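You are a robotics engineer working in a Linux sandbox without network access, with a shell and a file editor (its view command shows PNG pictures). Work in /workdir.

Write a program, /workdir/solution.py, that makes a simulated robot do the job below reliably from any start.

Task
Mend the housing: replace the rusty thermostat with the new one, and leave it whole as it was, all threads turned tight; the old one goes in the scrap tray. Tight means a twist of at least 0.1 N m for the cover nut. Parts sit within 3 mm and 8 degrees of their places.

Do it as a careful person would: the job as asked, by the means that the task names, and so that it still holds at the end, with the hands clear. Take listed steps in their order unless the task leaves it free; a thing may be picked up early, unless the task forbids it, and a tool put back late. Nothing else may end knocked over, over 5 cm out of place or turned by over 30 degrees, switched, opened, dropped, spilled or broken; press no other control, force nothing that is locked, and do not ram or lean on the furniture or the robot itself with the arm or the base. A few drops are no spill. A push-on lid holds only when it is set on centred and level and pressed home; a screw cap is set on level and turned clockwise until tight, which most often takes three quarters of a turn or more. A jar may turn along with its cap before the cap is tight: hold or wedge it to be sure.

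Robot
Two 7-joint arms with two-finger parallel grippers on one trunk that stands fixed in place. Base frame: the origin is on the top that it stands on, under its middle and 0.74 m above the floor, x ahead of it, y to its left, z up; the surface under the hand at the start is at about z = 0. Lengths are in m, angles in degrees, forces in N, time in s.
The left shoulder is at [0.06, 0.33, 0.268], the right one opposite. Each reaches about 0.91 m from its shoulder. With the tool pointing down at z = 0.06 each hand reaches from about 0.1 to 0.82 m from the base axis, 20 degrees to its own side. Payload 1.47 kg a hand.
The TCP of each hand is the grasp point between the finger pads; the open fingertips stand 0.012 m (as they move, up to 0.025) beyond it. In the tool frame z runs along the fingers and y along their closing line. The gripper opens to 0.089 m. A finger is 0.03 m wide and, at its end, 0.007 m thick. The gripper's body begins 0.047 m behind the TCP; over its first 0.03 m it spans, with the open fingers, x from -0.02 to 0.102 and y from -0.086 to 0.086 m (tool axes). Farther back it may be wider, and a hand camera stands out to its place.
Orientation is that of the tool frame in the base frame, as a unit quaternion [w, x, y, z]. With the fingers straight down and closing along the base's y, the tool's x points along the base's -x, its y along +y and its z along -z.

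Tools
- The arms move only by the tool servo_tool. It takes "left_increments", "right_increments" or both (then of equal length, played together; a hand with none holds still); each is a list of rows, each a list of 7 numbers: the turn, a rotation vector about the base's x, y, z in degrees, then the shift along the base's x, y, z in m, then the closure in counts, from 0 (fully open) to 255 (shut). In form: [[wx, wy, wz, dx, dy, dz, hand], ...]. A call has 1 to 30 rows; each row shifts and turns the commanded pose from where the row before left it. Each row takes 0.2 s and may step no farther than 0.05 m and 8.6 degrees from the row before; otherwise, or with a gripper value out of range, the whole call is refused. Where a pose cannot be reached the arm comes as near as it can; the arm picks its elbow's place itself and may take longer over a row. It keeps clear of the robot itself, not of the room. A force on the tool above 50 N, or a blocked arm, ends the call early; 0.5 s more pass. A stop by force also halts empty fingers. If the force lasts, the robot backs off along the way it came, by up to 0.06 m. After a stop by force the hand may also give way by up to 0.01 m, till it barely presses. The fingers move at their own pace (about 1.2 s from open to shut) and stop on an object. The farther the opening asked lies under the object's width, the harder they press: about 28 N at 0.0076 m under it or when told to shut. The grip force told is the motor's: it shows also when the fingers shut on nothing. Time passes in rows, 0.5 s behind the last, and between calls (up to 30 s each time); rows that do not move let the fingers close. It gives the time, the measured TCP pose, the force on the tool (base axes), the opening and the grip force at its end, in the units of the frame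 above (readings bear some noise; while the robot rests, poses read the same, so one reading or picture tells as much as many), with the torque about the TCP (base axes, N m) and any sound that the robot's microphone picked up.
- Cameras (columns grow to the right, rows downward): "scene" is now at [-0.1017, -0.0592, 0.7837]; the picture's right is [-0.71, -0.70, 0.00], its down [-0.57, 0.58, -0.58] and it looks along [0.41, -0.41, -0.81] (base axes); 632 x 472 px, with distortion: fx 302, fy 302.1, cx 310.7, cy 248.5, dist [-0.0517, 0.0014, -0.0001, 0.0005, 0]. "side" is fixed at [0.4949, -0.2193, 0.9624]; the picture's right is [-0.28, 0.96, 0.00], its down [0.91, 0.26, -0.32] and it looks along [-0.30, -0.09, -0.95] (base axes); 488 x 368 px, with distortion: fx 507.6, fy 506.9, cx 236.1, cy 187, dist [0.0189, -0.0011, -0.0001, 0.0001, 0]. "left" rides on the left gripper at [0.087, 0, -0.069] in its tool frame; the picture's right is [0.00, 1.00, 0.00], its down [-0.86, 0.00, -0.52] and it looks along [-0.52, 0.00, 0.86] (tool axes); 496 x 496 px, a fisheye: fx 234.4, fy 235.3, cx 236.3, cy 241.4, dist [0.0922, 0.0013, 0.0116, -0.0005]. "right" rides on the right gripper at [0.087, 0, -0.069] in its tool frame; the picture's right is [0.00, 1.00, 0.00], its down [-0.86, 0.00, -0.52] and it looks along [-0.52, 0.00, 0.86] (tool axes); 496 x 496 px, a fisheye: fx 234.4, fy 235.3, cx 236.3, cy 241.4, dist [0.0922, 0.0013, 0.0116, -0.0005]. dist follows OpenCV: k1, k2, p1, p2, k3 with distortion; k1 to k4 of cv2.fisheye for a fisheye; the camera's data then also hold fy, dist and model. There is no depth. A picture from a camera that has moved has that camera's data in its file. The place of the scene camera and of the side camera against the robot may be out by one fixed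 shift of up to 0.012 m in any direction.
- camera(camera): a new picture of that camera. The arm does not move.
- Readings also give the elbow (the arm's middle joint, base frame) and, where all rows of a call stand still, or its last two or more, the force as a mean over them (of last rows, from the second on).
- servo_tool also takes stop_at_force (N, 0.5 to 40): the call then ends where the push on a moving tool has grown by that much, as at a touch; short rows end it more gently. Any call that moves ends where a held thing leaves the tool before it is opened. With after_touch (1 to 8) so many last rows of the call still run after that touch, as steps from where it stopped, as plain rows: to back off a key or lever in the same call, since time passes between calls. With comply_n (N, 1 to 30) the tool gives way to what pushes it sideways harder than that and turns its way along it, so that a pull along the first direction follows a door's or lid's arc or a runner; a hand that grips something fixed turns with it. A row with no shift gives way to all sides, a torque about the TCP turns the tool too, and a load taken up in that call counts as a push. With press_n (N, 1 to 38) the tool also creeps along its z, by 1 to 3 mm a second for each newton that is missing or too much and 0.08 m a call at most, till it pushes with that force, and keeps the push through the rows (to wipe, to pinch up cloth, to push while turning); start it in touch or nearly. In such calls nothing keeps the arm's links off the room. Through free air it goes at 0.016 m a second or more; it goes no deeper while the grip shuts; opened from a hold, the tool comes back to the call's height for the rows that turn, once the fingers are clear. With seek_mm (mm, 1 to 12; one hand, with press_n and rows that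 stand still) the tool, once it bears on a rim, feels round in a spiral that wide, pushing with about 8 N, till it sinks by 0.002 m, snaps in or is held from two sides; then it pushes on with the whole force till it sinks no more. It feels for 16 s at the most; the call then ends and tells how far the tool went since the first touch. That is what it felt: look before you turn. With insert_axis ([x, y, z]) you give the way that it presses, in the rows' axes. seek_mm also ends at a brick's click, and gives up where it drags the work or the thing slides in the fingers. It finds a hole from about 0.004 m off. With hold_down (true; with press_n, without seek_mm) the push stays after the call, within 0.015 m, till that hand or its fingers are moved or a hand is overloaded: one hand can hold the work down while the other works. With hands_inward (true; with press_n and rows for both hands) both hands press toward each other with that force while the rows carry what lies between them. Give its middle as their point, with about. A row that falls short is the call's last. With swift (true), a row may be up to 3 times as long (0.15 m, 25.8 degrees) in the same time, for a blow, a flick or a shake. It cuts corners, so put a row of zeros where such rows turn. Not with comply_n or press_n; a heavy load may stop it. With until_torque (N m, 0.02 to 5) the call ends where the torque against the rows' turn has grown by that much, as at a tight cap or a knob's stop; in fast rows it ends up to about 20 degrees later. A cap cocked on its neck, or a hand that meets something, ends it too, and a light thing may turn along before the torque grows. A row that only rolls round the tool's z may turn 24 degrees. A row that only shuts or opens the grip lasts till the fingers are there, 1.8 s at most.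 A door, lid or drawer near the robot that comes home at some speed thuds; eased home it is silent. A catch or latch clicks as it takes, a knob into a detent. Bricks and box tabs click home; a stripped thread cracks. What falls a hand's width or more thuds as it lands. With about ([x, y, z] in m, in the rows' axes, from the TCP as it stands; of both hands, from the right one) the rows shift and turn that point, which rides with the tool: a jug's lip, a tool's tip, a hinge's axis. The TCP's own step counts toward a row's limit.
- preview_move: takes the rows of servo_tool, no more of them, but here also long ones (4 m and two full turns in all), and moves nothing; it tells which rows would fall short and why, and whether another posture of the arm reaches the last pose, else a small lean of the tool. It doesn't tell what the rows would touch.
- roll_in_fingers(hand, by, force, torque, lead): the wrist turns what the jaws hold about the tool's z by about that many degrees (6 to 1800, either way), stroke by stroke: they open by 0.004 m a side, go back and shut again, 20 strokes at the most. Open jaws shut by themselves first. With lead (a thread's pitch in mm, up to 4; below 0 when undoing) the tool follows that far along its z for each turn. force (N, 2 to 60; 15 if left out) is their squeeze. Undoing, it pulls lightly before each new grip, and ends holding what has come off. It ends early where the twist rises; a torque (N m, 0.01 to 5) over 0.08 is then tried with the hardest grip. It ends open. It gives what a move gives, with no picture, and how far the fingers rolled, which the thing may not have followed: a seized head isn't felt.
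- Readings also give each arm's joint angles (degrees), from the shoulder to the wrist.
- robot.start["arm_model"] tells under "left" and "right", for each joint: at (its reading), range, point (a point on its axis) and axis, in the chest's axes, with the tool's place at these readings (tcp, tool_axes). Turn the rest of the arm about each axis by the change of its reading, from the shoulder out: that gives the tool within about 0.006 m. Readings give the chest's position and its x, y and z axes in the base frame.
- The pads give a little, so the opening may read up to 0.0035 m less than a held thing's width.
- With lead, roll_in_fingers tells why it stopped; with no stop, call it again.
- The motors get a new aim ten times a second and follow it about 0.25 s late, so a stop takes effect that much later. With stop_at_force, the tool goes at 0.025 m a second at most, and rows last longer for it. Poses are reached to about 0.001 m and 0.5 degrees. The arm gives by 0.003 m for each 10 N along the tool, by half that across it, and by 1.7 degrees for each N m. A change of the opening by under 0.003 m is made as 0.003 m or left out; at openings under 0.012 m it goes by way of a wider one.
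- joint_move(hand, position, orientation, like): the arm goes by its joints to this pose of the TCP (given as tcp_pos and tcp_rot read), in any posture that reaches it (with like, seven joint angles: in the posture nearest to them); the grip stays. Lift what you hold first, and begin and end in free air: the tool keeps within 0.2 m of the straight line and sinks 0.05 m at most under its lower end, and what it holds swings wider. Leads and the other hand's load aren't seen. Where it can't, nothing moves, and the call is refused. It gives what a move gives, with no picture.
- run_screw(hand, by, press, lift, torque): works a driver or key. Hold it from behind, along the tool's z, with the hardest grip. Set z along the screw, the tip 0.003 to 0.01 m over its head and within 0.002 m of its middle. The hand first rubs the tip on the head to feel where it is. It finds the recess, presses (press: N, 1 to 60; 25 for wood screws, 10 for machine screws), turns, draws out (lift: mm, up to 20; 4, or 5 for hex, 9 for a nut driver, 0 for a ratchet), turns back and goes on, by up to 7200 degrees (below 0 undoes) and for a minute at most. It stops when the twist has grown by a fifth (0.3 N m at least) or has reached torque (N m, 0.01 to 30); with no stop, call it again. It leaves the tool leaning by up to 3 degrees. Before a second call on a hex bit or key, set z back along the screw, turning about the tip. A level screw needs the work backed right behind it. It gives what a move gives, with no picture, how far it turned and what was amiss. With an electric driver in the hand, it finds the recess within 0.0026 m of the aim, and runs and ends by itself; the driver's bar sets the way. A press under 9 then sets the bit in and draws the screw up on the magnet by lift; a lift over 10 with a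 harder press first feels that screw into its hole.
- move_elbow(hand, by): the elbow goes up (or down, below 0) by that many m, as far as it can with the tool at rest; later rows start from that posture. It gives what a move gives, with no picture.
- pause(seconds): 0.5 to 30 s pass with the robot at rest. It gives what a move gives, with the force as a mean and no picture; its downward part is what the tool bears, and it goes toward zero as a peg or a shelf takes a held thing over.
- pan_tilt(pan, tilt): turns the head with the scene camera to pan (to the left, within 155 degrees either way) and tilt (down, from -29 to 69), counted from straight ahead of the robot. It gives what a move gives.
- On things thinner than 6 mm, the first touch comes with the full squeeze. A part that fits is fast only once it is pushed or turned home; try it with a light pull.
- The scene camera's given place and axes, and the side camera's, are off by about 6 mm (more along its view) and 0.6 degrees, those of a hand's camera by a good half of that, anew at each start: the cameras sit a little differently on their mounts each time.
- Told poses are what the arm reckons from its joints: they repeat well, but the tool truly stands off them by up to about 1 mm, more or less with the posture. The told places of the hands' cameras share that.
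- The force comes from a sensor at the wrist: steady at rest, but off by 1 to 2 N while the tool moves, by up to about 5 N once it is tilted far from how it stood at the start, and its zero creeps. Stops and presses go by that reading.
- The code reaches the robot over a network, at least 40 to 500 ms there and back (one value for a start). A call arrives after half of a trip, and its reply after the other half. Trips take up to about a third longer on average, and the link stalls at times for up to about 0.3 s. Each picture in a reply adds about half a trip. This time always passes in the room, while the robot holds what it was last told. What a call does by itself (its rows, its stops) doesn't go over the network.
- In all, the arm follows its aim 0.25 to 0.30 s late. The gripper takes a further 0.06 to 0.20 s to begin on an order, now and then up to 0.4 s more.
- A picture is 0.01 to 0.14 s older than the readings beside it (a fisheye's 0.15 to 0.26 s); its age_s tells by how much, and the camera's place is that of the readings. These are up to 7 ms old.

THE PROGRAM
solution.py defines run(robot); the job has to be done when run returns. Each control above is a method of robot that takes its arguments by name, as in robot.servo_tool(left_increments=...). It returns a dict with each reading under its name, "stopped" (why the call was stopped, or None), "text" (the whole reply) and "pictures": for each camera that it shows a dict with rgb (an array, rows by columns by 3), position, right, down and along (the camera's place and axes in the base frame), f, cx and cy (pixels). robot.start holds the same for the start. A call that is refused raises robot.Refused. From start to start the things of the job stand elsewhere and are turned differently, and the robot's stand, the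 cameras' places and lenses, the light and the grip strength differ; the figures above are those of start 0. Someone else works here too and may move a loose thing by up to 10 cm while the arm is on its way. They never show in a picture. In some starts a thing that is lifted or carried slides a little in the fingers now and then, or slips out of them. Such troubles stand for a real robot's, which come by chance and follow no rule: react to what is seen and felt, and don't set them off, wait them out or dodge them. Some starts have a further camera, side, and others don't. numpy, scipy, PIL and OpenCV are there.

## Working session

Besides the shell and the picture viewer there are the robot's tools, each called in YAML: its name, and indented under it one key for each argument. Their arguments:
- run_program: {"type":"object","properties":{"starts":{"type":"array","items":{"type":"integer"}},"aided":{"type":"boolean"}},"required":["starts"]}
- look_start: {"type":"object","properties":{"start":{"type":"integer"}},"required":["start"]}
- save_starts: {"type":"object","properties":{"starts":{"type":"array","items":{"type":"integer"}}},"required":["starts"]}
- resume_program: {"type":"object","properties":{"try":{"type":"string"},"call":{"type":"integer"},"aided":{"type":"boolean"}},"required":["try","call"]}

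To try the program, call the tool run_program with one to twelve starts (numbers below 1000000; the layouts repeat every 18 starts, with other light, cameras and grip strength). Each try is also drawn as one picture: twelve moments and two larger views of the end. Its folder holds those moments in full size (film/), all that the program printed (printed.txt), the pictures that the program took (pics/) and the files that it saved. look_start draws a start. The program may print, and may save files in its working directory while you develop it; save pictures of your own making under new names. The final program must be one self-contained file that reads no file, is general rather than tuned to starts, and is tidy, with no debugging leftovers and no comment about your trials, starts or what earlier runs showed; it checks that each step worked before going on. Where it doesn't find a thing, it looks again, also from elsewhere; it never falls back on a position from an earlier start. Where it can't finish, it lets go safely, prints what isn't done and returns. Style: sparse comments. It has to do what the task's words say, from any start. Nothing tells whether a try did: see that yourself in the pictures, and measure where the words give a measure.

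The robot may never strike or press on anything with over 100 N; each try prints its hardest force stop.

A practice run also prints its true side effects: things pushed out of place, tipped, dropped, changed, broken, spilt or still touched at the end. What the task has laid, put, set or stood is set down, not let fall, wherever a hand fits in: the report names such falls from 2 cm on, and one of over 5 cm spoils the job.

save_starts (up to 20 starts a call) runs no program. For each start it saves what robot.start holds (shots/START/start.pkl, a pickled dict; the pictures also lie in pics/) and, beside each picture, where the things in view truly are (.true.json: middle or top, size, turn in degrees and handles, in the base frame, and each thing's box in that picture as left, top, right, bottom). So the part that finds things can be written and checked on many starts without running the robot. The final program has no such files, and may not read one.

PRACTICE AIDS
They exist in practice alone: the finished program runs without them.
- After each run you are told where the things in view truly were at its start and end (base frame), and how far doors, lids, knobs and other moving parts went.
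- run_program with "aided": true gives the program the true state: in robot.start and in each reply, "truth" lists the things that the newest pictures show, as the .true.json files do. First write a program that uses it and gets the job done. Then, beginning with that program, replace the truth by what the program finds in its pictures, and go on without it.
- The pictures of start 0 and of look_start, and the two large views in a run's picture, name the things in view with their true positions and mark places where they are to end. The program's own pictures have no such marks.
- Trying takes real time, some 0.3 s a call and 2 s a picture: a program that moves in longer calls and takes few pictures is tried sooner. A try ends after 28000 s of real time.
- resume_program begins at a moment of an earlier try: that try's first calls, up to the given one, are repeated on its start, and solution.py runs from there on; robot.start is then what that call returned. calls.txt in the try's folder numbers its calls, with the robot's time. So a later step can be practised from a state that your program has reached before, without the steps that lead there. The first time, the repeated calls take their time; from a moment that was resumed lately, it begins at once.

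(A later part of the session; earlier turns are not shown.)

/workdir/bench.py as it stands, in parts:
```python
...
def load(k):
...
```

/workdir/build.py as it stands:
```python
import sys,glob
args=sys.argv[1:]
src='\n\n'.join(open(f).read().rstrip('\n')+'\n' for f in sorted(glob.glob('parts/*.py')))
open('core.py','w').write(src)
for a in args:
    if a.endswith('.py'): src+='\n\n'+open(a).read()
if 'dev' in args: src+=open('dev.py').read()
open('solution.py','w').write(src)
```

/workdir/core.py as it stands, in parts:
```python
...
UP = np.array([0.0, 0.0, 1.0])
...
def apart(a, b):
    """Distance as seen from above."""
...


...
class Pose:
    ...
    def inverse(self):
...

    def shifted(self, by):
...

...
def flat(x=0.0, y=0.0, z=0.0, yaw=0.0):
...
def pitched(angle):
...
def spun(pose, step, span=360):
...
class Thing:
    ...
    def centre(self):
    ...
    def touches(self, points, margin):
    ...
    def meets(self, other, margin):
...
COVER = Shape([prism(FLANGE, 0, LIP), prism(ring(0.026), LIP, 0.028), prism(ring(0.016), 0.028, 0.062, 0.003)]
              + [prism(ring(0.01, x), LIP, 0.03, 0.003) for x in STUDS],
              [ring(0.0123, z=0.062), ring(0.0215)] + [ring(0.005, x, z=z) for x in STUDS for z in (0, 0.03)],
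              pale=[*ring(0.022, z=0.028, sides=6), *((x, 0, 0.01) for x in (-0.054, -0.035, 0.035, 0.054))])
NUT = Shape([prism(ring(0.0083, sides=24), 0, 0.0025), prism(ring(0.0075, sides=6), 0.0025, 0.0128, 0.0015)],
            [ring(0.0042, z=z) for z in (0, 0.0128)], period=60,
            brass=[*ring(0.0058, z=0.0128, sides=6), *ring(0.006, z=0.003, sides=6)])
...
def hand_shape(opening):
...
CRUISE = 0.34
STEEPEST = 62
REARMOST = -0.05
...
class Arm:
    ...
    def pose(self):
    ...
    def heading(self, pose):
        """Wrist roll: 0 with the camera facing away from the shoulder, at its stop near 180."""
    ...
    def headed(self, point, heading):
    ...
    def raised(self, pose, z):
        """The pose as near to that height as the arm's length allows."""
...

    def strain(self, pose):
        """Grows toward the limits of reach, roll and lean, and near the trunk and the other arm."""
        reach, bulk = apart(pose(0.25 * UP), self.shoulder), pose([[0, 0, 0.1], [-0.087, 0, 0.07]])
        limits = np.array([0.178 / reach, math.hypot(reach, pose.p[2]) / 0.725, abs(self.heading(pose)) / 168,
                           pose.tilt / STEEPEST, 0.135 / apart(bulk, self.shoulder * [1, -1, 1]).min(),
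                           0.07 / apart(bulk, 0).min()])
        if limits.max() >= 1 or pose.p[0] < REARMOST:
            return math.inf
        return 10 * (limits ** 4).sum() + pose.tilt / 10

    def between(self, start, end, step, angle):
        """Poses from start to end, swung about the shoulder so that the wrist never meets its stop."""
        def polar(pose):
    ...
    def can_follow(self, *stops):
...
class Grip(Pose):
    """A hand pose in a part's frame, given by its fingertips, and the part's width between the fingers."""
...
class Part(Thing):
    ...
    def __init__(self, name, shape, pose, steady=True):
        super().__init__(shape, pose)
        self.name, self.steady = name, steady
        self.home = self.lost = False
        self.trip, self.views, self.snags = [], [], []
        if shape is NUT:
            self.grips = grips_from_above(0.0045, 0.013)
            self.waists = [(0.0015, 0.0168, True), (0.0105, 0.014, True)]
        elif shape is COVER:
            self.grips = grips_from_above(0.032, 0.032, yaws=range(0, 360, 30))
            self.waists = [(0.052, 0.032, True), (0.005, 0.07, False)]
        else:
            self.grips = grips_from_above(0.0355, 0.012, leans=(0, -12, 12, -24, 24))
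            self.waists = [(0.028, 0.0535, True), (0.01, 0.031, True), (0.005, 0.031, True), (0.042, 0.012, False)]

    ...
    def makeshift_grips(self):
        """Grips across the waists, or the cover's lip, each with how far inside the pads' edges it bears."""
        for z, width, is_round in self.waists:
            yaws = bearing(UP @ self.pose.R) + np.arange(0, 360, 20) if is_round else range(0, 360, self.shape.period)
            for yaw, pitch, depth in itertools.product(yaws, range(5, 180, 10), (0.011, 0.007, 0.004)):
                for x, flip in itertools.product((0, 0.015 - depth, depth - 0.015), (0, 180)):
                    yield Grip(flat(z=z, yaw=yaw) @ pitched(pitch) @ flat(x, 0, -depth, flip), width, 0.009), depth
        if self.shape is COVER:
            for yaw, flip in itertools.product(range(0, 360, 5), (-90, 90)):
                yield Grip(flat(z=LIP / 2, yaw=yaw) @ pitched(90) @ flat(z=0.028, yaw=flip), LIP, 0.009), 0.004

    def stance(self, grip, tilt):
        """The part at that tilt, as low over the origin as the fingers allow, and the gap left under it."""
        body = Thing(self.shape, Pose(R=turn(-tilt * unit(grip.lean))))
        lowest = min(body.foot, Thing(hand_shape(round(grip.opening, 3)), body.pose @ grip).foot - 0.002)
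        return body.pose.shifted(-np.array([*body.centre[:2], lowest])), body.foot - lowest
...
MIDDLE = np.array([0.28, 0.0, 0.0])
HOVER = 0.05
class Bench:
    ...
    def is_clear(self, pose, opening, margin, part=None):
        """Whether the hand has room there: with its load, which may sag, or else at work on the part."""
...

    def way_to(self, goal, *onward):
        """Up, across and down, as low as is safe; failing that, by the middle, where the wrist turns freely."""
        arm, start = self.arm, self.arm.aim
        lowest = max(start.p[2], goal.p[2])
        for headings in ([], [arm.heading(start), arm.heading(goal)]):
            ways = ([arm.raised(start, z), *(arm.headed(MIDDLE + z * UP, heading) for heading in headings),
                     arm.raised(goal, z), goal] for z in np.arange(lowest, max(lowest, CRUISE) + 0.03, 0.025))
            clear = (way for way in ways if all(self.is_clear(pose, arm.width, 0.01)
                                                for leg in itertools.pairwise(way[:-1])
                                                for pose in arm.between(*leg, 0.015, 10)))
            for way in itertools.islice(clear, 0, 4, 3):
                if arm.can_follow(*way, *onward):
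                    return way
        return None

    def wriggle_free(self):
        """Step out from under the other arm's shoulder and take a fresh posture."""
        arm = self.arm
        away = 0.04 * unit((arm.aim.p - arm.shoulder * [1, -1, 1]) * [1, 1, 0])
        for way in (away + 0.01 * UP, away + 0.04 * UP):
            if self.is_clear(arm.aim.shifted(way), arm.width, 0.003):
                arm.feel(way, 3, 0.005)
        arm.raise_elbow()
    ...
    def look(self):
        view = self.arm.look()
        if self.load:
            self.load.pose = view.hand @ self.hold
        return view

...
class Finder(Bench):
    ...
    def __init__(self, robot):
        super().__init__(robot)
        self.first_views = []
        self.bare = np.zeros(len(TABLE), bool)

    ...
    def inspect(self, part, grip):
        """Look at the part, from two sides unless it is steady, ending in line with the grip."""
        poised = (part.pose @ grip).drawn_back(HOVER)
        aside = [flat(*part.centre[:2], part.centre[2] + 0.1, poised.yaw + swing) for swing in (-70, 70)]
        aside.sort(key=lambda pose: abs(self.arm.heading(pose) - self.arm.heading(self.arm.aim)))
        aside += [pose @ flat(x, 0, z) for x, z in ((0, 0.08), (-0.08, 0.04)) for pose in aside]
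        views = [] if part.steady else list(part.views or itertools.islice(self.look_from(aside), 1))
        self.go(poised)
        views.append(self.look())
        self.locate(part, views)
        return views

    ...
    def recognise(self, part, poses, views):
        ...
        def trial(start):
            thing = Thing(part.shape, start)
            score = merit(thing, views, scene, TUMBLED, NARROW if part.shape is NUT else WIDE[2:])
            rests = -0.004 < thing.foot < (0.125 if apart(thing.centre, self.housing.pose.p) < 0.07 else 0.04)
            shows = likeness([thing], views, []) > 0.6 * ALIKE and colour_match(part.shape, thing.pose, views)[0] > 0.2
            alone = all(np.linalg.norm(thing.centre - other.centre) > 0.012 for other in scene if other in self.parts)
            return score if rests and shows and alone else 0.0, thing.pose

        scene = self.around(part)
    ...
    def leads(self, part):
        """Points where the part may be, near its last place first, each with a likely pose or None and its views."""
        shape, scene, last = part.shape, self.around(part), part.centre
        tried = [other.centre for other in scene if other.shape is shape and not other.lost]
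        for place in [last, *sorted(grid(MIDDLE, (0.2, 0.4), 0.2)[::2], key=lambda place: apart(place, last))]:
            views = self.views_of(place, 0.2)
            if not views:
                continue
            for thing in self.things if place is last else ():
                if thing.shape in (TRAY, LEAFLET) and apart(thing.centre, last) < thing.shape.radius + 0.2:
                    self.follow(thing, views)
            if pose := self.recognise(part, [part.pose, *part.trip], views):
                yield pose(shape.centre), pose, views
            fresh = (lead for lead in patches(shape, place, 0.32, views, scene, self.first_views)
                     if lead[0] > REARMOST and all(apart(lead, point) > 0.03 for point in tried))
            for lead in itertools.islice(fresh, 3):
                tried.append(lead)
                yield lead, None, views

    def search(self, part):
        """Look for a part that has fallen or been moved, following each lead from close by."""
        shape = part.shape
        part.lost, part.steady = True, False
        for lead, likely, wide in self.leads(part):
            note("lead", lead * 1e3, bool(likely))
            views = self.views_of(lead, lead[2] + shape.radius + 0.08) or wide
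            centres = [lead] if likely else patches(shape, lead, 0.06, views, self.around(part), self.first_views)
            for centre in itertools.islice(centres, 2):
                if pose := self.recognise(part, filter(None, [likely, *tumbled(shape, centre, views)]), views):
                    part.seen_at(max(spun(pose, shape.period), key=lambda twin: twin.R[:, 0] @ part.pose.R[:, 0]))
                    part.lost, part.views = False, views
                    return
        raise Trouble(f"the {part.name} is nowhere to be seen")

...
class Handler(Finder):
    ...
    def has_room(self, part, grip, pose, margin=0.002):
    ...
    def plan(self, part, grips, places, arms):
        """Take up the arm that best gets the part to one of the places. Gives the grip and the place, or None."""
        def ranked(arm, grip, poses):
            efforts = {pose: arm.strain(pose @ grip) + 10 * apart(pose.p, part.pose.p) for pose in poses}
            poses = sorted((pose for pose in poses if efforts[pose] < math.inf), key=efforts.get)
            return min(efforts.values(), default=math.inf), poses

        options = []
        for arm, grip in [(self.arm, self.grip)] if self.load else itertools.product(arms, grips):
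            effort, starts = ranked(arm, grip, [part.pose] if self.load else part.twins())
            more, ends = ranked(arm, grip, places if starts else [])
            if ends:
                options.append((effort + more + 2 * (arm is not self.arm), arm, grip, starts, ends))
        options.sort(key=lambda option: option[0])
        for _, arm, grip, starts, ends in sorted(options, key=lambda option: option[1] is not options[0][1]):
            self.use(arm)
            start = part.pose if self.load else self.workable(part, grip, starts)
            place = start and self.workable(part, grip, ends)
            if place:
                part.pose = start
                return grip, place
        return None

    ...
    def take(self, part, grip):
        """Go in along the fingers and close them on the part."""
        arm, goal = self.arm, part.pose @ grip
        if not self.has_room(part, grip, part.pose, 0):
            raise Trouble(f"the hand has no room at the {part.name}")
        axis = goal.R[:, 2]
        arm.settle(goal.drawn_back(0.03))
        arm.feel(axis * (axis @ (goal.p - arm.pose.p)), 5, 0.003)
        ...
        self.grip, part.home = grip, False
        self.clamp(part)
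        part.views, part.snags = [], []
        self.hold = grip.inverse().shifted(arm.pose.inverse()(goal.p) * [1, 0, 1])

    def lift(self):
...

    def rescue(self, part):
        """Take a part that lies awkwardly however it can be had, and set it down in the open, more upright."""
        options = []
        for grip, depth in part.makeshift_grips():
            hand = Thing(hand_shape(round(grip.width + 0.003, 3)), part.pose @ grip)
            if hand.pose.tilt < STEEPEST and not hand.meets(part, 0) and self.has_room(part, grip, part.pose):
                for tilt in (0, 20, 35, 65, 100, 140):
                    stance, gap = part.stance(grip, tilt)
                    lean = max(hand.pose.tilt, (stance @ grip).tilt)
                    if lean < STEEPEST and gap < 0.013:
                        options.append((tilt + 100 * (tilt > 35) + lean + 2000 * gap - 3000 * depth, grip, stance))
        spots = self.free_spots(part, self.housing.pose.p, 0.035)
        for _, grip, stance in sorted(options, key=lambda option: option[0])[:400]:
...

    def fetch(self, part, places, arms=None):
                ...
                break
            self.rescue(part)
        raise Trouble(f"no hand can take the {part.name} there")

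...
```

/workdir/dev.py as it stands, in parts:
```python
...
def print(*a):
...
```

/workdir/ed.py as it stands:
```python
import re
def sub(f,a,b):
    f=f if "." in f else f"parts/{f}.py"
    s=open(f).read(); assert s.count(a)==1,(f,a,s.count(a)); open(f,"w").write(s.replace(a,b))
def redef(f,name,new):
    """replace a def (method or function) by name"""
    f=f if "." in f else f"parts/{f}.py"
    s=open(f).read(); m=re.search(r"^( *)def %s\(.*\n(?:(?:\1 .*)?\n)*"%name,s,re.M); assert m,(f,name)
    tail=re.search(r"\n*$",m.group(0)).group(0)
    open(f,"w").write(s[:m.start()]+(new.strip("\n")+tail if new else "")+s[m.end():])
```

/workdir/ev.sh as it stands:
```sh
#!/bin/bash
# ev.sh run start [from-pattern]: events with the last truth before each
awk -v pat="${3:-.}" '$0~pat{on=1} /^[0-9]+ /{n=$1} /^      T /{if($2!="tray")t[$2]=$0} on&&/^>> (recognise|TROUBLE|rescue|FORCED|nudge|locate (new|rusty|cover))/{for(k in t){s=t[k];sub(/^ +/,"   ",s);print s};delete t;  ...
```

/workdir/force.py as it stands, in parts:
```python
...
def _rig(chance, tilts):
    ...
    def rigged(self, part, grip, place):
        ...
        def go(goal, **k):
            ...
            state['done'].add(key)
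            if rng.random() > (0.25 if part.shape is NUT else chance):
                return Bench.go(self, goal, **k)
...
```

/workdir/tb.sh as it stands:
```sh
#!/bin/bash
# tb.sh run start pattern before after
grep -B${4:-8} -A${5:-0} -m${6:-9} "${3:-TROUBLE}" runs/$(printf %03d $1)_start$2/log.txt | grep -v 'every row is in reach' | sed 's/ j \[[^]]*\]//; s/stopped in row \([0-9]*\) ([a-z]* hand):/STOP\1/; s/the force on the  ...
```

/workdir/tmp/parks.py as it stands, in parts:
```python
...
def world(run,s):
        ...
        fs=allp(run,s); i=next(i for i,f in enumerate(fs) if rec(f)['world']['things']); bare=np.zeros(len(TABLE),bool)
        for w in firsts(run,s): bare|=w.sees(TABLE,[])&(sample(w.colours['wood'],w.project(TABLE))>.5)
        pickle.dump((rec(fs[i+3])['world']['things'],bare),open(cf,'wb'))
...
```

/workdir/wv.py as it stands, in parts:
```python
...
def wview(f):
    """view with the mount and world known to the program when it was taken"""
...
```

View /workdir/tmp/a.png

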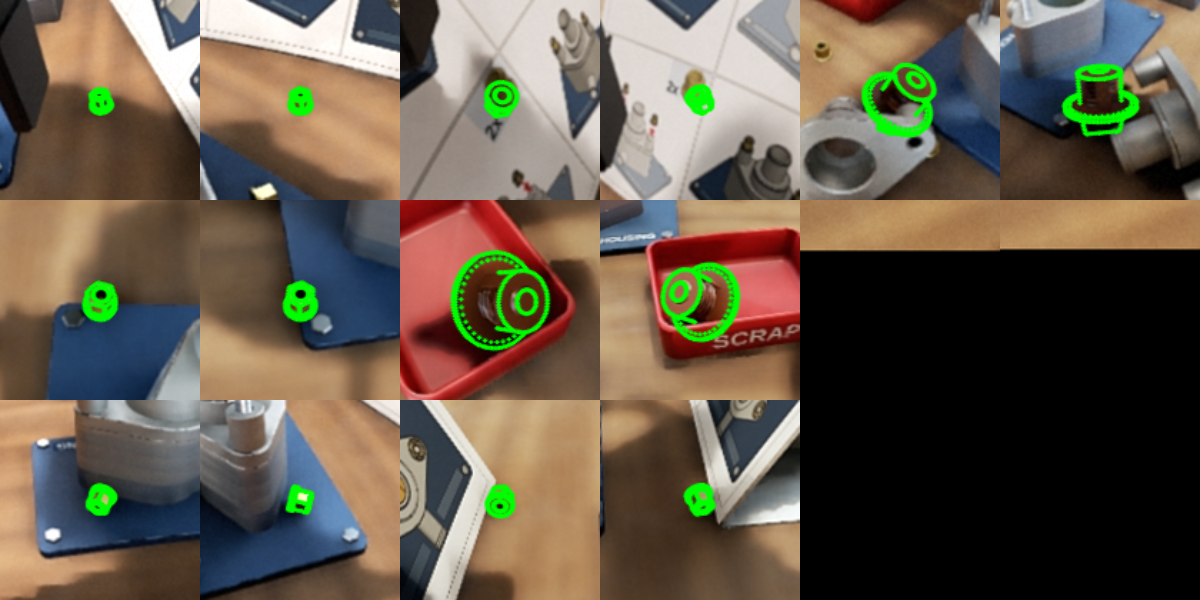

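```bash
cd /workdir && python3 - <<'EOF'
from ed import *
sub('40_parts','''LIP, 0.009), 0.004
''','''LIP, 0.009), 0.004
        if self.shape is NUT:
            level = self.pose.inverse() @ Pose(self.centre)
            for around, pitch, x in itertools.product(spun(level, 15), range(-45, 46, 15), (0, -0.012, 0.012)):
                yield Grip(around @ pitched(pitch) @ flat(x, 0, -0.004), 0.0153, 0.01), -0.1
''')
sub('40_parts','''"""Grips across the waists, or the cover's lip, each with how far inside the pads' edges it bears."""''',
'''"""Grips across the waists, on the cover's lip or anyhow on a nut, each with its depth on the pads."""''')
EOF
python3 build.py dev; timeout 500 python3 tmp/resc4.py 25; ./ev.sh 25 127 "put the cover back" | tail -22 | head -12; ./tb.sh 25 127 "TROUBLE the nut did not" 14 4 1; grep -B3 -A2 "above 50\|over 50\|50 N" runs/025_start127/log.txt | cut -c1-330 | head -20
```

```text
(25, 125, 624, 'NUT', 97.397) [ 0.427 -0.166  0.008] Done() (24, 503, 100, 0, 0.0153, 0, 3) 1
(25, 126, 933, 'NUT', 98.316) [ 0.292 -0.368  0.016] Done() (8, 86, 35, 1, 0.0168, 3, 60) 1
(25, 133, 700, 'NUT', 98.445) [ 0.393 -0.104  0.008] Done() (15, 502, 100, 0, 0.0153, 0, 2) 1
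   T nut (0.347, -0.133, 0.049) -4.0 79
524 TROUBLE no hand can take the nut there
   T nut (0.347, -0.133, 0.069) -4.0 79
526 TROUBLE no hand can take the nut there
   T nut (0.347, -0.133, 0.089) -4.0 79
528 TROUBLE no hand can take the nut there
   T nut (0.347, -0.133, 0.109) -4.0 79
530 TROUBLE no hand can take the nut there
   T nut (0.347, -0.133, 0.129) -4.0 79
532 TROUBLE no hand can take the nut there
   T nut (0.347, -0.133, 0.149) -4.0 79
534 TROUBLE no hand can take the nut there
510 move_ r  {'by': 0.2} t 838.4 [0.2607, -0.0195, 0.1674] yaw -150.1 tilt 0.2 F [0.9, -0.6, -0.8] Tz -0.02 w 0.0424 0.0 right hand out of reach, approached as far as the arm 
511 servo r n1 g192  t 839.9 [0.2607, -0.0195, 0.1674] yaw -150.1 tilt 0.2 F [0.9, -0.5, -0.9] Tz -0.02 w 0.0216 0.0 
513 servo r n19 g192  t 844.5 [0.3677, -0.1732, 0.067] yaw -75.4 tilt 42.2 F [1.4, -0.7, -0.4] Tz 0.09 w 0.0216 0.1 
514 pause r   t 845.6 [0.3668, -0.1731, 0.0671] yaw -75.5 tilt 42.1 F [1.2, -0.8, -0.8] Tz 0.07 w 0.0216 0.1 
515 camera right
>> locate nut [ 349.43 -134.25    8.06] yaw -138.307 tilt 92.424 moved [ 0.1  -0.27 -0.5 ] alike 0.585 col [0.71]
516 servo r n2 g192  t 847.4 [0.366, -0.1632, 0.0488] yaw -73.3 tilt 47.9 F [1.2, -0.6, -0.6] Tz 0.09 w 0.0216 0.1 
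517 servo r n10 g192 {sf5} t 850.1 [0.3564, -0.1435, 0.0298] yaw -73.2 tilt 47.8 F [2.1, -2.0, 2.1] Tz 0.1 w 0.0211 0.1 
518 servo r n1 g255  t 851.4 [0.3556, -0.1429, 0.0296] yaw -73.3 tilt 48.0 F [2.1, 0.0, 2.0] Tz 0.07 w 0.0147 28.1 
      T nut (0.348, -0.134, 0.008) 20.0 91
519 pause r   t 852.5 [0.3556, -0.143, 0.0297] yaw -73.4 tilt 47.9 F [1.9, -0.2, 2.4] Tz 0.07 w 0.0147 27.4 
520 servo r n17 g255 {sf12} t 853.5 [0.3547, -0.1434, 0.0301] yaw -73.3 tilt 48.0 F [1.0, -1.5, 0.3] Tz 0.07 w 0.0131 27.7 stops so far: 1, the hardest at 50 N | STOP2 the for
      T nut (0.347, -0.133, 0.009) -5.0 79
>> TROUBLE the nut did not come up
## Trying to put a nut back on and turn it tight: the nut did not come up
521 pause r   t 854.6 [0.3548, -0.1431, 0.0301] yaw -73.3 tilt 48.1 F [1.1, -1.1, -0.6] Tz 0.07 w 0.0131 27.6 stops so far: 1, the hardest at 50 N
      T nut (0.347, -0.133, 0.009) -4.0 79
522 servo r n10 g255 {sf8} t 857.3 [0.3545, -0.1433, 0.0497] yaw -73.3 tilt 48.1 F [1.4, -0.9, -1.2] Tz 0.08 w 0.0131 28.2 stops so far: 1, the hardest at 50 N
518 servo r n1 g255  t 851.4 [0.3556, -0.1429, 0.0296] yaw -73.3 tilt 48.0 F [2.1, 0.0, 2.0] Tz 0.07 w 0.0147 28.1 j [45, 21, -36, 140, 64, 68, -150] 
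      T nut (0.348, -0.134, 0.008) 20.0 91
519 pause r  {'seconds': 0.5} t 852.5 [0.3556, -0.143, 0.0297] yaw -73.4 tilt 47.9 F [1.9, -0.2, 2.4] Tz 0.07 w 0.0147 27.4 j [45, 21, -36, 140, 64, 68, -150] 
520 servo r n17 g255 {'stop_at_force': 12} t 853.5 [0.3547, -0.1434, 0.0301] yaw -73.3 tilt 48.0 F [1.0, -1.5, 0.3] Tz 0.07 w 0.0131 27.7 j [45, 21, -36, 140, 64, 68, -149] stops so far: 1, the hardest at 50 N | stopped in row 2 (right hand): the force on the tool passed its limit at 50 N (the readings are from after the stop); 
      T nut (0.347, -0.133, 0.009) -5.0 79
>> TROUBLE the nut did not come up
## Trying to put a nut back on and turn it tight: the nut did not come up
521 pause r  {'seconds': 0.5} t 854.6 [0.3548, -0.1431, 0.0301] yaw -73.3 tilt 48.1 F [1.1, -1.1, -0.6] Tz 0.07 w 0.0131 27.6 j [45, 21, -36, 140, 64, 68, -149] stops so far: 1, the hardest at 50 N
      T nut (0.347, -0.133, 0.009) -4.0 79
522 servo r n10 g255 {'stop_at_force': 8} t 857.3 [0.3545, -0.1433, 0.0497] yaw -73.3 tilt 48.1 F [1.4, -0.9, -1.2] Tz 0.08 w 0.0131 28.2 j [45, 16, -38, 141, 61, 68, -146] stops so far: 1, the hardest at 50 N
      T nut (0.347, -0.133, 0.029) -4.0 79
>> STEP set the nut down
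>> TROUBLE no hand can take the nut there
## Trying to set the nut down: no hand can take the nut there
523 pause r  {'seconds': 0.5} t 858.5 [0.3546, -0.1433, 0.0497] yaw -73.3 tilt 48.1 F [1.4, -0.8, -1.3] Tz 0.08 w 0.0131 28.3 j [45, 16, -38, 141, 61, 68, -146] stops so far: 1, the hardest at 50 N
524 servo r n10 g255 {'stop_at_force': 8} t 861.1 [0.3546, -0.1432, 0.0703] yaw -73.3 tilt 48.1 F [1.1, -1.0, -1.3] Tz 0.05 w 0.0131 27.6 j [46, 12, -38, 142, 58, 68, -142] stops so far: 1, the hardest at 50 N
      T nut (0.347, -0.133, 0.049) -4.0 79
>> STEP set the nut down
>> TROUBLE no hand can take the nut there
## Trying to set the nut down: no hand can take the nut there
```

```bash
cd /workdir; ./ev.sh 25 130 "put the cover back" | grep -v "T nut\|T new\|T old" | head -42; ./tb.sh 25 130 "TROUBLE the fingers met" 2 0 5 | grep -v TROUBLE; echo; ./ev.sh 25 124 "put the rusty" | grep -v "T nut\|T new\|T cover" | head -24; ./tb.sh 25 46 "Traceback" 8 0 1
```

```text
   T cover (0.297, -0.146, 0.035) -171.0 7
642 locate new [260.35 -20.12 57. ] yaw -179.499 tilt 0.0 a 0.71
650 locate cover [ 296.47 -145.91 35.14] yaw 9.316 tilt 7.209 a 0.736
   T cover (0.288, -0.075, 0.169) -127.0 13
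662 FORCED cover [284.35 -78.79 191.81] 12.737
   T cover (0.4, -0.134, 0.025) -150.0 110
665 TROUBLE forced drop
680 recognise cover [260.78 -19.16 84.32] 2.474 0.39
693 recognise cover [ 399.31 -134.15 24.22] 109.326 0.824
702 locate new [260.45 -20.13 57. ] yaw -179.067 tilt 0.0 a 0.645
704 rescue cover 109.326 544 22 0 0 0.032 54 55
710 locate cover [ 399.24 -133.9 26.24] yaw 54.056 tilt 108.622 a 0.639
   T cover (0.23, -0.239, 0.031) 90.0 0
740 recognise cover [ 229.97 -239.36 30.78] 0.156 0.836
753 recognise cover [ 229.99 -239.29 30.5 ] 0.056 0.829
761 locate cover [ 229.97 -239.34 31. ] yaw -90.395 tilt 0.0 a 0.695
763 TROUBLE the fingers met something at the cover
778 recognise cover [ 229.84 -239.42 30.26] 0.109 0.825
791 recognise cover [ 229.85 -239.44 30.6 ] 0.104 0.821
800 locate new [260.12 -19.87 57. ] yaw -179.455 tilt 0.0 a 0.719
808 locate cover [ 229.95 -239.57 31. ] yaw -90.362 tilt 0.0 a 0.691
810 TROUBLE the fingers met something at the cover
825 recognise cover [ 229.9 -239.58 30.22] 0.153 0.831
838 recognise cover [ 229.71 -239.58 30.31] 0.097 0.834
847 locate new [260.22 -19.72 57. ] yaw -177.893 tilt 0.0 a 0.72
855 locate cover [ 229.77 -239.54 31. ] yaw -90.369 tilt 0.0 a 0.695
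858 TROUBLE the fingers met something at the cover
873 recognise cover [ 230.14 -239.31 30.47] 0.151 0.829
886 recognise cover [ 229.98 -239.35 30.46] 0.147 0.82
895 locate new [260.12 -19.66 57. ] yaw -178.877 tilt 0.0 a 0.726
903 locate cover [ 230.02 -239.45 31. ] yaw -90.346 tilt 0.0 a 0.679
905 TROUBLE the fingers met something at the cover
920 recognise cover [ 229.76 -239.8 30.03] 0.185 0.83
933 recognise cover [ 229.96 -239.78 30.66] 0.164 0.822
942 locate new [260.11 -19.87 57. ] yaw -179.182 tilt 0.0 a 0.696
950 locate cover [ 229.81 -239.61 31. ] yaw -90.237 tilt 0.0 a 0.679
953 TROUBLE the fingers met something at the cover
968 recognise cover [ 229.66 -239.96 30.2 ] 0.16 0.846
981 recognise cover [ 229.77 -239.74 30.35] 0.193 0.815
990 locate new [260.28 -19.85 57. ] yaw -176.949 tilt 0.0 a 0.705
998 locate cover [ 229.74 -239.49 31. ] yaw -90.196 tilt 0.0 a 0.666
   T cover (0.261, -0.019, 0.093) -90.0 0
762 servo r n1 g132  t 1266.6 [0.2299, -0.2393, 0.0856] yaw 119.3 tilt 0.2 F [0.2, -1.1, 0.2] Tz 0.01 w 0.0432 0.0 
763 servo r n11 g132 {sf5} t 1269.5 [0.2296, -0.2397, 0.0787] yaw 119.3 tilt 0.2 F [0.0, -1.1, 0.0] Tz 0.0 w 0.0432 0.1 
--
809 servo r n1 g132  t 1358.4 [0.2302, -0.2397, 0.0854] yaw 149.9 tilt 0.2 F [0.0, -1.0, -0.4] Tz 0.01 w 0.0428 0.0 
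810 servo r n11 g132 {sf5} t 1361.3 [0.23, -0.2396, 0.0783] yaw 149.9 tilt 0.2 F [0.0, -1.1, -0.6] Tz 0.01 w 0.0428 0.0 
--
857 servo r n2 g132  t 1451.0 [0.2301, -0.2397, 0.0851] yaw 89.7 tilt 0.3 F [-0.3, -1.6, -0.7] Tz 0.0 w 0.0432 0.2 
858 servo r n11 g132 {sf5} t 1453.9 [0.23, -0.2398, 0.0794] yaw 89.7 tilt 0.3 F [0.0, -1.2, -0.5] Tz 0.02 w 0.0432 0.0 
--
904 servo r n1 g132  t 1537.9 [0.2299, -0.2391, 0.0844] yaw 179.5 tilt 0.1 F [0.3, -1.4, -0.4] Tz 0.0 w 0.0425 0.0 
905 servo r n10 g132 {sf5} t 1539.6 [0.2301, -0.2393, 0.0787] yaw 179.5 tilt 0.1 F [0.2, -1.5, -0.3] Tz 0.01 w 0.0425 0.2 right hand out of reach, approached as far as the arm
--
952 servo r n2 g132  t 1628.0 [0.2295, -0.2393, 0.085] yaw -60.4 tilt 0.3 F [0.0, -1.4, -0.6] Tz 0.01 w 0.0428 0.1 
953 servo r n11 g132 {sf5} t 1630.9 [0.2301, -0.2391, 0.0793] yaw -60.4 tilt 0.4 F [-0.1, -1.7, -0.4] Tz 0.02 w 0.0428 0.2 

   T old (0.26, -0.02, 0.057) -90.0 0
301 locate rusty [260.91 -19.67 57. ] yaw -178.693 tilt 0.0 a 0.681
309 locate rusty [260.46 -19.84 57. ] yaw 179.645 tilt 0.0 a 0.673
   T old (0.153, -0.11, 0.136) -51.0 19
321 FORCED rusty [166.02 -98.78 169.44] 31.109
   T old (0.125, -0.169, 0.026) 101.0 137
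324 TROUBLE forced drop
356 recognise rusty [ 167.28 -105.24 130.89] 18.795 0.0
386 recognise rusty [ 125.8 -169.88 26.12] 136.554 0.684
401 rescue rusty 136.554 227 179 65 1 0.031 45 30
408 locate rusty [ 125.75 -169.2 26.16] yaw 151.6 tilt 135.99 a 0.548
   T old (0.14, 0.18, 0.023) -91.0 64
454 recognise rusty [140.69 181.37 21.78] 64.386 0.682
491 recognise rusty [140.71 181.35 22.98] 64.483 0.774
572 rescue rusty 64.483 960 32 35 0 0.053 18 30
578 locate rusty [140.18 181.21 23.41] yaw -167.396 tilt 64.667 a 0.581
   T old (0.147, 0.166, 0.024) -50.0 0
610 recognise rusty [144.73 169.72 26.47] 54.776 0.459
623 recognise rusty [147.54 167.13 24.44] 0.289 0.865
631 locate rusty [147.44 167.23 24. ] yaw -140.233 tilt 0.0 a 0.722
   T old (0.125, -0.137, 0.028) -40.0 0
649 locate rusty [ 126. -136.77 28. ] yaw -130.021 tilt 0.0 a 0.758
661 locate new [273.57 91.06 24.82] yaw -5.768 tilt 12.482 a 0.771
672 FORCED new [282.27 77.97 195.47] 45.581
592 servo l n1 g189  t 892.8 [0.0327, 0.191, 0.0905] yaw 7.0 tilt 24.1 F [-0.6, 0.6, 0.5] Tz -0.04 w 0.0223 0.1 
593 servo l n11 g189 {sf5} t 895.6 [0.0445, 0.1923, 0.0628] yaw 7.0 tilt 23.9 F [-0.7, 0.4, 0.4] Tz -0.02 w 0.0223 0.0 
594 servo l n1 g255  t 896.8 [0.0445, 0.1924, 0.0627] yaw 6.9 tilt 23.9 F [-0.6, 0.4, 0.5] Tz -0.03 w 0.0119 28.4 
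595 pause l   t 897.9 [0.0445, 0.1924, 0.0627] yaw 7.0 tilt 23.9 F [-0.8, 0.3, 0.5] Tz -0.02 w 0.0119 27.8 
596 servo l n17 g255 {sf12} t 902.0 [0.0447, 0.1926, 0.1132] yaw 6.9 tilt 23.9 F [-0.6, 0.6, -0.6] Tz -0.03 w 0.0119 28.1 
597 pause l   t 903.1 [0.0448, 0.1927, 0.113] yaw 7.0 tilt 23.9 F [-0.4, 0.4, -0.4] Tz -0.02 w 0.0119 28.1 
598 camera left
>> hold new thermostat 0.76 0.593 [ 0.39 -0.    0.57] [ 0.3  -0.02 -0.68]
Traceback (most recent call last):
```

```bash
cd /workdir && grep -A12 "^598 camera" runs/025_start46/log.txt | cut -c1-200 | head -8; grep -E "^(58[0-9]|59[0-6]) " runs/025_start46/log.txt | cut -c1-220; for s in 132 133 131 125 126 127; do ./ev.sh 25 $s "FORCED rusty" | grep "T old" | sed -n 2p; done
cat > tmp/j4.py <<'EOF'
import re,glob,numpy as np
R=[]
for f in glob.glob('runs/02[2-5]_*/log.txt'):
    for l in open(f):
        m=re.search(r'servo ([lr]) .* t \S+ \[(\S+), (\S+), (\S+)\] yaw \S+ tilt (\S+) .* j \[([^\]]*)\]',l)
        if m and float(m[5])<1:
            x,y,z=map(float,m.group(2,3,4)); j=eval(m[6]); r=np.hypot(x-.06,y-(.33 if m[1]=='l' else -.33))
            if j[3]>160: R.append((round(r,3),round(z,2),j[3]))
R=np.array(sorted(set(R)))
for z in (.03,.06,.08,.1,.12,.14,.17): 
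    Q=R[abs(R[:,1]-z)<.006]; print(z,[(float(a),int(c)) for a,b,c in Q[::max(1,len(Q)//7)]])
EOF
python3 tmp/j4.py; grep -E "^(763|810|953) " runs/025_start130/log.txt | sed 's/.* j /j /'
```

```text
598 camera left
>> hold new thermostat 0.76 0.593 [ 0.39 -0.    0.57] [ 0.3  -0.02 -0.68]
Traceback (most recent call last):
  File "solution.py", line 1589, in run
    _run(spy)
    ~~~~^^^^^
  File "solution.py", line 1486, in run
    stage()
580 preview right every row is in reach
581 servo r n30 g0  t 876.2 [0.3465, -0.5378, 0.3801] yaw 134.2 tilt 0.2 F [-0.1, -0.5, -0.8] Tz 0.05 w 0.0889 0.0 j [25, -35, -41, 113, -22, 94, 33] 
582 servo r n3 g0  t 877.5 [0.2999, -0.5803, 0.3801] yaw 135.0 tilt 0.1 F [0.1, 0.0, -0.9] Tz 0.04 w 0.0889 0.0 j [22, -41, -43, 114, -27, 97, 27] 
583 preview left every row is in reach
584 preview left every row is in reach
585 move_ l  {'by': 0.2} t 879.2 [0.3, 0.5799, 0.3798] yaw -135.5 tilt 0.1 F [-0.4, 0.2, 0.0] Tz 0.0 w 0.0223 0.1 j [-29, -25, -13, 116, -5, 89, 4] left hand out of reach, approached as far as the arm can: row 1
586 servo l n1 g189  t 880.1 [0.2999, 0.5799, 0.3802] yaw -135.5 tilt 0.0 F [-0.2, 0.6, 0.0] Tz 0.0 w 0.0223 0.0 j [-29, -25, -13, 116, -5, 89, 4] 
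587 preview left every row is in reach
588 servo l n30 g189  t 886.8 [0.0362, 0.1813, 0.38] yaw 13.4 tilt 23.1 F [-0.2, 0.4, 0.1] Tz -0.02 w 0.0223 0.1 j [62, -69, 27, 134, 3, 108, -92] 
589 servo l n8 g189  t 889.7 [0.0255, 0.191, 0.1089] yaw 6.3 tilt 24.0 F [-0.7, 0.6, 0.6] Tz -0.04 w 0.0223 0.0 j [105, -57, 32, 177, 8, 72, -57] 
590 pause l  {'seconds': 0.5} t 890.8 [0.0253, 0.191, 0.1091] yaw 6.1 tilt 23.9 F [-0.6, 0.4, 0.5] Tz -0.02 w 0.0223 0.1 j [105, -58, 32, 177, 8, 72, -57] 
591 camera left
592 servo l n1 g189  t 892.8 [0.0327, 0.191, 0.0905] yaw 7.0 tilt 24.1 F [-0.6, 0.6, 0.5] Tz -0.04 w 0.0223 0.1 j [108, -53, 28, 179, 4, 67, -53] 
593 servo l n11 g189 {'stop_at_force': 5} t 895.6 [0.0445, 0.1923, 0.0628] yaw 7.0 tilt 23.9 F [-0.7, 0.4, 0.4] Tz -0.02 w 0.0223 0.0 j [142, -48, -26, 181, -40, 69, -23] 
594 servo l n1 g255  t 896.8 [0.0445, 0.1924, 0.0627] yaw 6.9 tilt 23.9 F [-0.6, 0.4, 0.5] Tz -0.03 w 0.0119 28.4 j [142, -48, -26, 181, -40, 69, -23] 
595 pause l  {'seconds': 0.5} t 897.9 [0.0445, 0.1924, 0.0627] yaw 7.0 tilt 23.9 F [-0.8, 0.3, 0.5] Tz -0.02 w 0.0119 27.8 j [142, -48, -26, 181, -40, 69, -23] 
596 servo l n17 g255 {'stop_at_force': 12} t 902.0 [0.0447, 0.1926, 0.1132] yaw 6.9 tilt 23.9 F [-0.6, 0.6, -0.6] Tz -0.03 w 0.0119 28.1 j [144, -60, -21, 177, -32, 84, -26] 
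   T old (0.163, -0.029, 0.022) -110.0 137
   T old (0.135, -0.139, 0.028) -24.0 0
   T old (0.074, 0.014, 0.024) 14.0 0
   T old (0.2, -0.092, 0.032) -8.0 0
   T old (0.205, -0.579, 0.025) -136.0 136
   T old (0.26, -0.02, 0.057) -125.0 0
0.03 [(0.239, 175), (0.25, 173), (0.272, 167), (0.276, 168), (0.278, 168), (0.279, 168), (0.286, 166), (0.287, 166), (0.3, 164), (0.306, 162), (0.31, 161), (0.311, 161), (0.311, 162)]
0.06 [(0.193, 181), (0.222, 176), (0.227, 175), (0.24, 174), (0.252, 171), (0.267, 168), (0.274, 167), (0.297, 164), (0.311, 161)]
0.08 [(0.192, 181), (0.21, 175), (0.239, 173), (0.25, 172), (0.272, 166), (0.276, 167), (0.285, 165), (0.286, 165), (0.296, 162), (0.3, 161)]
0.1 [(0.183, 178), (0.192, 180), (0.235, 164), (0.236, 168), (0.265, 163), (0.267, 164), (0.276, 162), (0.285, 164), (0.297, 161)]
0.12 [(0.187, 176), (0.204, 174), (0.205, 176), (0.209, 172), (0.21, 175), (0.25, 168), (0.259, 165), (0.274, 163)]
0.14 [(0.2, 173), (0.201, 173), (0.201, 174), (0.202, 170), (0.202, 173), (0.203, 172), (0.278, 161), (0.278, 162), (0.279, 161)]
0.17 [(0.188, 171), (0.201, 170), (0.204, 169), (0.209, 168), (0.216, 166), (0.217, 163), (0.257, 162)]
j [13, -52, 24, 181, 24, 51, 73] 
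j [13, -51, 24, 181, 24, 51, 42] 
j [13, -52, 24, 181, 25, 51, -108] 
```

```bash
cd /workdir && cat tmp/resc1.py | head -20; sed -i "s/sample(w.colours\['wood'\],w.project(TABLE))/w.shade('wood',TABLE)/" tmp/parks.py; rm -f tmp/world_25_*; cat > tmp/w46.py <<'EOF'
import sys; sys.path.insert(0,'/workdir'); sys.path.insert(0,'/workdir/tmp')
from parks import *
v=wview(P(25,46,598)); j=world(25,46); j.arm=a=j.arms[0]
me=[t for t in v.things if t.held][0]
j.things=[t for t in v.things if t is not me]; j.parts=[]; j.housing=j.things[0]
print([(t.name,t.pose.p.round(3)) for t in j.things])
j.load=me; j.hold=v.hand.inverse()@me.pose; a.aim=v.hand; a.reading={**a.reading,'left_grip_width':.012}
for yaw in (0,180):
    goal=(flat(.26,-.02,.033,yaw)@j.hold.inverse()).shifted(HOVER*UP)
    print(yaw,a.heading(goal),a.heading(a.aim),j.way_to(goal) is not None)
    for pose in a.between(a.raised(a.aim,.363),a.raised(goal,.363),.015,10):
        h=Thing(hand_shape(.012),pose); hit=[t.name for t in j.things if h.meets(t,.01)]
        if hit: print(pose.p.round(3),round(pose.yaw),hit)
EOF
python3 tmp/w46.py
```

```text
import sys; sys.path.insert(0,'/workdir')
from drops import *
from multiprocessing import Pool
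PP=pickle.load(open('tmp/poses.pkl','rb'))
class Done(Exception): pass
class Rb:
    class Refused(Exception): pass
    start={s+'_tcp_pos':[.3,y,.38] for s,y in(('left',.58),('right',-.58))}|{s+'_tcp_rot':[0,0,1,0] for s in('left','right')}|{s+'_grip_width':.0888 for s in('left','right')}
    def preview_move(s,**k): return {}
LOG=[]
core.note=lambda *a:LOG.append(a)
def one(k):
    load(k); j=Job(Rb()); LOG.clear(); t0=time.time()
    j.things=[t for t in k.scene if t.name in('HOUSING','TRAY','RACK','LEAFLET')]; j.housing=j.things[0]
    p=Part(k.name,k.shape,Pose(*PP[k.id]),False); fit([p],k.close,k.scene,LOOSE); j.parts=[p]
    for v in firsts(k.run,k.s): j.bare|=v.sees(TABLE,[])&(sample(v.colours['wood'],v.project(TABLE))>.5)
    def use(a): j.arm=a
    j.use=use
    def carry(*a): raise Done
    j.carry=carry
[('HOUSING', array([ 0.26, -0.02,  0.  ])), ('MAST', array([0., 0., 0.])), ('COLUMN', array([0.06, 0.33, 0.  ])), ('COLUMN', array([ 0.06, -0.33,  0.  ])), ('LEAFLET', array([ 0.489, -0.059,  0.   ])), ('TRAY', array([ 0.155, -0.164,  0.   ])), ('RACK', array([0.274, 0.145, 0.   ])), ('COVER', array([0.501, 0.27 , 0.   ])), ('OLD', array([ 0.155, -0.164,  0.004])), ('NUT', array([ 0.031, -0.064,  0.013])), ('NUT', array([0.14 , 0.029, 0.   ]))]
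0 -118.4771368798148 -76.64700128375989 False
[0.081 0.106 0.363] 5 ['MAST']
[0.088 0.096 0.363] 4 ['MAST']
[0.095 0.086 0.363] 4 ['MAST']
[0.103 0.076 0.363] 4 ['MAST']
[0.112 0.067 0.363] 4 ['MAST']
[0.121 0.058 0.363] 3 ['MAST']
[0.13  0.049 0.363] 3 ['MAST']
[0.14  0.04  0.363] 3 ['MAST']
[0.15  0.032 0.363] 2 ['MAST']
[0.161 0.024 0.363] 2 ['MAST']
[0.173 0.016 0.363] 2 ['MAST']
[0.185 0.009 0.363] 1 ['MAST']
[0.197 0.003 0.363] 1 ['MAST']
[ 0.209 -0.004  0.363] 1 ['MAST']
180 59.01863650224925 -76.64700128375989 False
[0.068 0.13  0.363] 47 ['MAST']
[0.074 0.12  0.363] 54 ['MAST']
[0.08  0.11  0.363] 60 ['MAST']
[0.087 0.1   0.363] 67 ['MAST']
[0.094 0.09  0.363] 74 ['MAST']
[0.101 0.081 0.363] 80 ['MAST']
[0.11  0.072 0.363] 87 ['MAST']
```

```bash
cd /workdir && python3 -c "
import pickle,numpy as np
s=pickle.load(open('shots/0/start.pkl','rb')); m=s['arm_model']['left']
print(m if not isinstance(m,dict) else '\n'.join(f'{k}: {v}' for k,v in m.items()))" | cut -c1-1500
```

```text
at: [39.24, 1.7, 7.81, 92.32, -0.2, 86.03, -132.88]
range: [[-175.0, 175.0], [-116.0, 118.0], [-175.0, 175.0], [-3.0, 181.0], [-175.0, 175.0], [-95.0, 178.0], [-175.0, 175.0]]
point: [[0.06, 0.33, 0.0], [0.06, 0.33, 0.0], [0.0667, 0.3245, 0.2929], [0.1025, 0.2861, 0.2914], [0.3391, 0.0322, 0.3448], [0.3391, 0.0322, 0.3448], [0.3908, -0.0235, 0.2477]]
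axis: [[0.0, 0.0, -1.0], [0.6326, 0.7745, 0.0], [-0.023, 0.0188, -0.9996], [0.732, 0.6813, -0.004], [-0.6795, 0.7304, 0.0698], [0.7322, 0.6811, -0.0005], [0.0008, -0.0001, 1.0]]
slides: [False, False, False, False, False, False, False]
tcp: [0.3907, -0.0234, 0.0979]
tool_axes: [[-1.0, -0.0009, 0.0008], [-0.0009, 1.0, 0.0001], [-0.0008, 0.0001, -1.0]]
```

```bash
cd /workdir && python3 - <<'EOF'
from ed import *
sub('55_finder','''            return score if rests and shows and alone else 0.0, thing.pose
''','''            buried = part.shape is COVER and self.housing.touches(thing.centre[None], 0)[0]
            return score if rests and shows and alone and not buried else 0.0, thing.pose
''')
sub('55_finder','''                yield lead, None, views
''','''                yield lead, None, views
            if place is last and part.foot < 0.04:
                yield last, part.pose, views
''')
sub('60_handler','''        part.views, part.snags = [], []
''','''        part.snags = []
        self.sightings.clear()
''')
sub('40_parts','self.trip, self.views, self.snags = [], [], []','self.trip, self.snags = [], []')
sub('55_finder','        self.first_views = []\n','        self.first_views, self.sightings = [], {}\n')
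sub('55_finder','list(part.views or itertools','list(self.sightings.get(part) or itertools')
sub('55_finder','part.lost, part.views = False, views','part.lost, self.sightings[part] = False, views')
sub('60_handler','''                options.append((effort + more + 2 * (arm is not self.arm), arm, grip, starts, ends))
''','''                change = 0 if arm is self.arm else 2 - 2 * len(part.snags)
                options.append((effort + more + change, arm, grip, starts, ends))
''')
redef('30_arm','strain','''
    def strain(self, pose):
        """Grows toward the limits of reach, roll and lean, and near the trunk and the other arm."""
        wrist, bulk = pose(0.25 * UP), pose([[0, 0, 0.1], [-0.087, 0, 0.07]])
        reach = apart(wrist, self.shoulder)
        limits = np.array([max(0.178 / reach, 0.205 / math.hypot(reach, wrist[2] - 0.22)),
                           math.hypot(reach, pose.p[2]) / 0.725, abs(self.heading(pose)) / 168, pose.tilt / STEEPEST,
                           0.135 / apart(bulk, self.shoulder * [1, -1, 1]).min(), 0.07 / apart(bulk, 0).min()])
        if limits.max() >= 1 or pose.p[0] < REARMOST:
            return math.inf
        return 10 * (limits ** 4).sum() + pose.tilt / 10
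''')
redef('50_bench','way_to','''
    def way_to(self, goal, *onward):
        """Up, across and down, as low as is safe; failing that, upright, and by the middle where there is room."""
        def stops(z, detour):
            first, last = arm.raised(start, z), arm.raised(goal, z)
            middle = [arm.headed(MIDDLE + z * UP, arm.heading(end)) for end in (start, goal) if detour > 1]
            upright = [flat(*first.p, first.yaw), *middle, flat(*last.p, last.yaw)]
            return [first, *(upright if detour else []), last, goal]

        def is_free(way):
            return all(self.is_clear(pose, arm.width, 0.01)
                       for leg in itertools.pairwise(way[:-1]) for pose in arm.between(*leg, 0.015, 10))

        arm, start = self.arm, self.arm.aim
        lowest = max(start.p[2], goal.p[2])
        for detour in (0, 1, 2) if max(start.tilt, goal.tilt) > 5 else (0, 2):
            ways = (stops(z, detour) for z in np.arange(lowest, max(lowest, CRUISE) + 0.03, 0.025))
            for way in itertools.islice(filter(is_free, ways), 0, 4, 3):
                if arm.can_follow(*way, *onward):
                    return way
        return None
''')
sub('60_handler','''    def rescue(self, part):
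        """Take a part that lies awkwardly however it can be had, and set it down in the open, more upright."""
        options = []
        for grip, depth in part.makeshift_grips():
            hand = Thing(hand_shape(round(grip.width + 0.003, 3)), part.pose @ grip)
            if hand.pose.tilt < STEEPEST and not hand.meets(part, 0) and self.has_room(part, grip, part.pose):
                for tilt in (0, 20, 35, 65, 100, 140):
                    stance, gap = part.stance(grip, tilt)
                    lean = max(hand.pose.tilt, (stance @ grip).tilt)
                    if lean < STEEPEST and gap < 0.013:
                        options.append((tilt + 100 * (tilt > 35) + lean + 2000 * gap - 3000 * depth, grip, stance))
''','''    def can_grip(self, part, grip):
        hand = Thing(hand_shape(round(grip.width + 0.003, 3)), part.pose @ grip)
        return hand.pose.tilt < STEEPEST and not hand.meets(part, 0) and self.has_room(part, grip, part.pose)

    def rescue(self, part):
        """Take a part that lies awkwardly however it can be had, and set it down in the open, more upright."""
        grips = ((grip, depth) for grip, depth in part.makeshift_grips() if self.can_grip(part, grip))
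        options = []
        for (grip, depth), tilt in itertools.product([(self.grip, 0)] if self.load else grips, (0, 20, 35, 65, 100, 140)):
            stance, gap = part.stance(grip, tilt)
            lean = max((part.pose @ grip).tilt, (stance @ grip).tilt)
            if lean < STEEPEST and gap < 0.013:
                options.append((tilt + 100 * (tilt > 35) + lean + 2000 * gap - 3000 * depth, grip, stance))
''')
sub('60_handler','''            if self.load:
                break
            self.rescue(part)''','''            self.rescue(part)''')
sub('force.py',"if rng.random() > (0.25 if part.shape is NUT else chance):","if rng.random() > (0.25 if part.shape is NUT else chance) or not self.way_to(goal):")
EOF
python3 build.py dev; python3 tmp/w46.py | grep -v MAST; timeout 280 python3 tmp/parks.py
```

```text
0 -118.4771368798148 -76.64700128375989 False
180 59.01863650224925 -76.64700128375989 False
 0 180 r (0.38,-0.39) d0.14 z0.17 | 180 r (0.38,-0.33) d0.12 z0.17 | r (0.35,-0.51) d0.21 z0.19 | 
 1 180 r (0.35,-0.15) d0.16 z0.17 | 180 r (0.14, 0.03) d0.13 z0.17 | r (0.38,-0.24) d0.25 z0.19 | 
 2 180 r (0.35,-0.15) d0.16 z0.17 | 180 r (0.14, 0.03) d0.13 z0.17 | r (0.38,-0.27) d0.28 z0.19 | 
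 3 180 r (0.38,-0.09) d0.14 z0.17 | 180 r (0.38,-0.03) d0.12 z0.17 | r (0.47,-0.27) d0.33 z0.19 | 
 4 180 r (0.38,-0.03) d0.12 z0.17 | 180 r (0.38, 0.03) d0.13 z0.17 | r (0.41,-0.21) d0.24 z0.19 | 
 5 180 r (0.38,-0.09) d0.14 z0.17 | 180 r (0.38,-0.03) d0.12 z0.17 | r (0.38,-0.24) d0.25 z0.19 | 
 6 180 r (0.35,-0.15) d0.16 z0.17 | 180 r (0.14, 0.03) d0.13 z0.17 | r (0.38,-0.33) d0.33 z0.19 | 
 7 180 r (0.35,-0.15) d0.16 z0.17 | 180 r (0.14, 0.03) d0.13 z0.17 | r (0.41,-0.24) d0.27 z0.19 | 
 8 180 r (0.38,-0.09) d0.14 z0.17 | 180 r (0.38,-0.03) d0.12 z0.17 | r (0.35,-0.21) d0.21 z0.19 | 
 9 180 l (0.32,-0.12) d0.12 z0.17 | 180 l (0.26, 0.18) d0.25 z0.17 | r (0.41,-0.27) d0.28 z0.22 | 
10 180 r (0.14, 0.00) d0.12 z0.17 | 180 r (0.14, 0.06) d0.14 z0.17 | r (0.38,-0.33) d0.33 z0.29 | 
11 180 r (0.14, 0.00) d0.12 z0.17 | 180 r (0.14, 0.06) d0.14 z0.17 | r (0.38,-0.27) d0.28 z0.22 | 
12 180 r (0.35,-0.15) d0.16 z0.17 | 180 r (0.38,-0.09) d0.14 z0.17 | r (0.38,-0.24) d0.25 z0.19 | 
13 180 r (0.38,-0.15) d0.12 z0.17 | 180 r (0.38,-0.09) d0.12 z0.17 | r (0.41,-0.42) d0.34 z0.19 | 
14 180 l (0.32,-0.09) d0.14 z0.17 | 180 l (0.35, 0.00) d0.22 z0.17 | l (0.38, 0.09) d0.31 z0.19 | 
15 180 l (0.32,-0.03) d0.12 z0.17 | 180 l (0.32, 0.03) d0.15 z0.17 | l (0.38, 0.21) d0.33 z0.24 | 
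16 180 r (0.14, 0.00) d0.12 z0.17 | 180 r (0.14, 0.06) d0.14 z0.17 | r (0.38,-0.27) d0.28 z0.29 | 
17 180 r (0.38,-0.09) d0.14 z0.17 | 180 r (0.38,-0.03) d0.12 z0.17 | r (0.35,-0.21) d0.21 z0.19 | 
```

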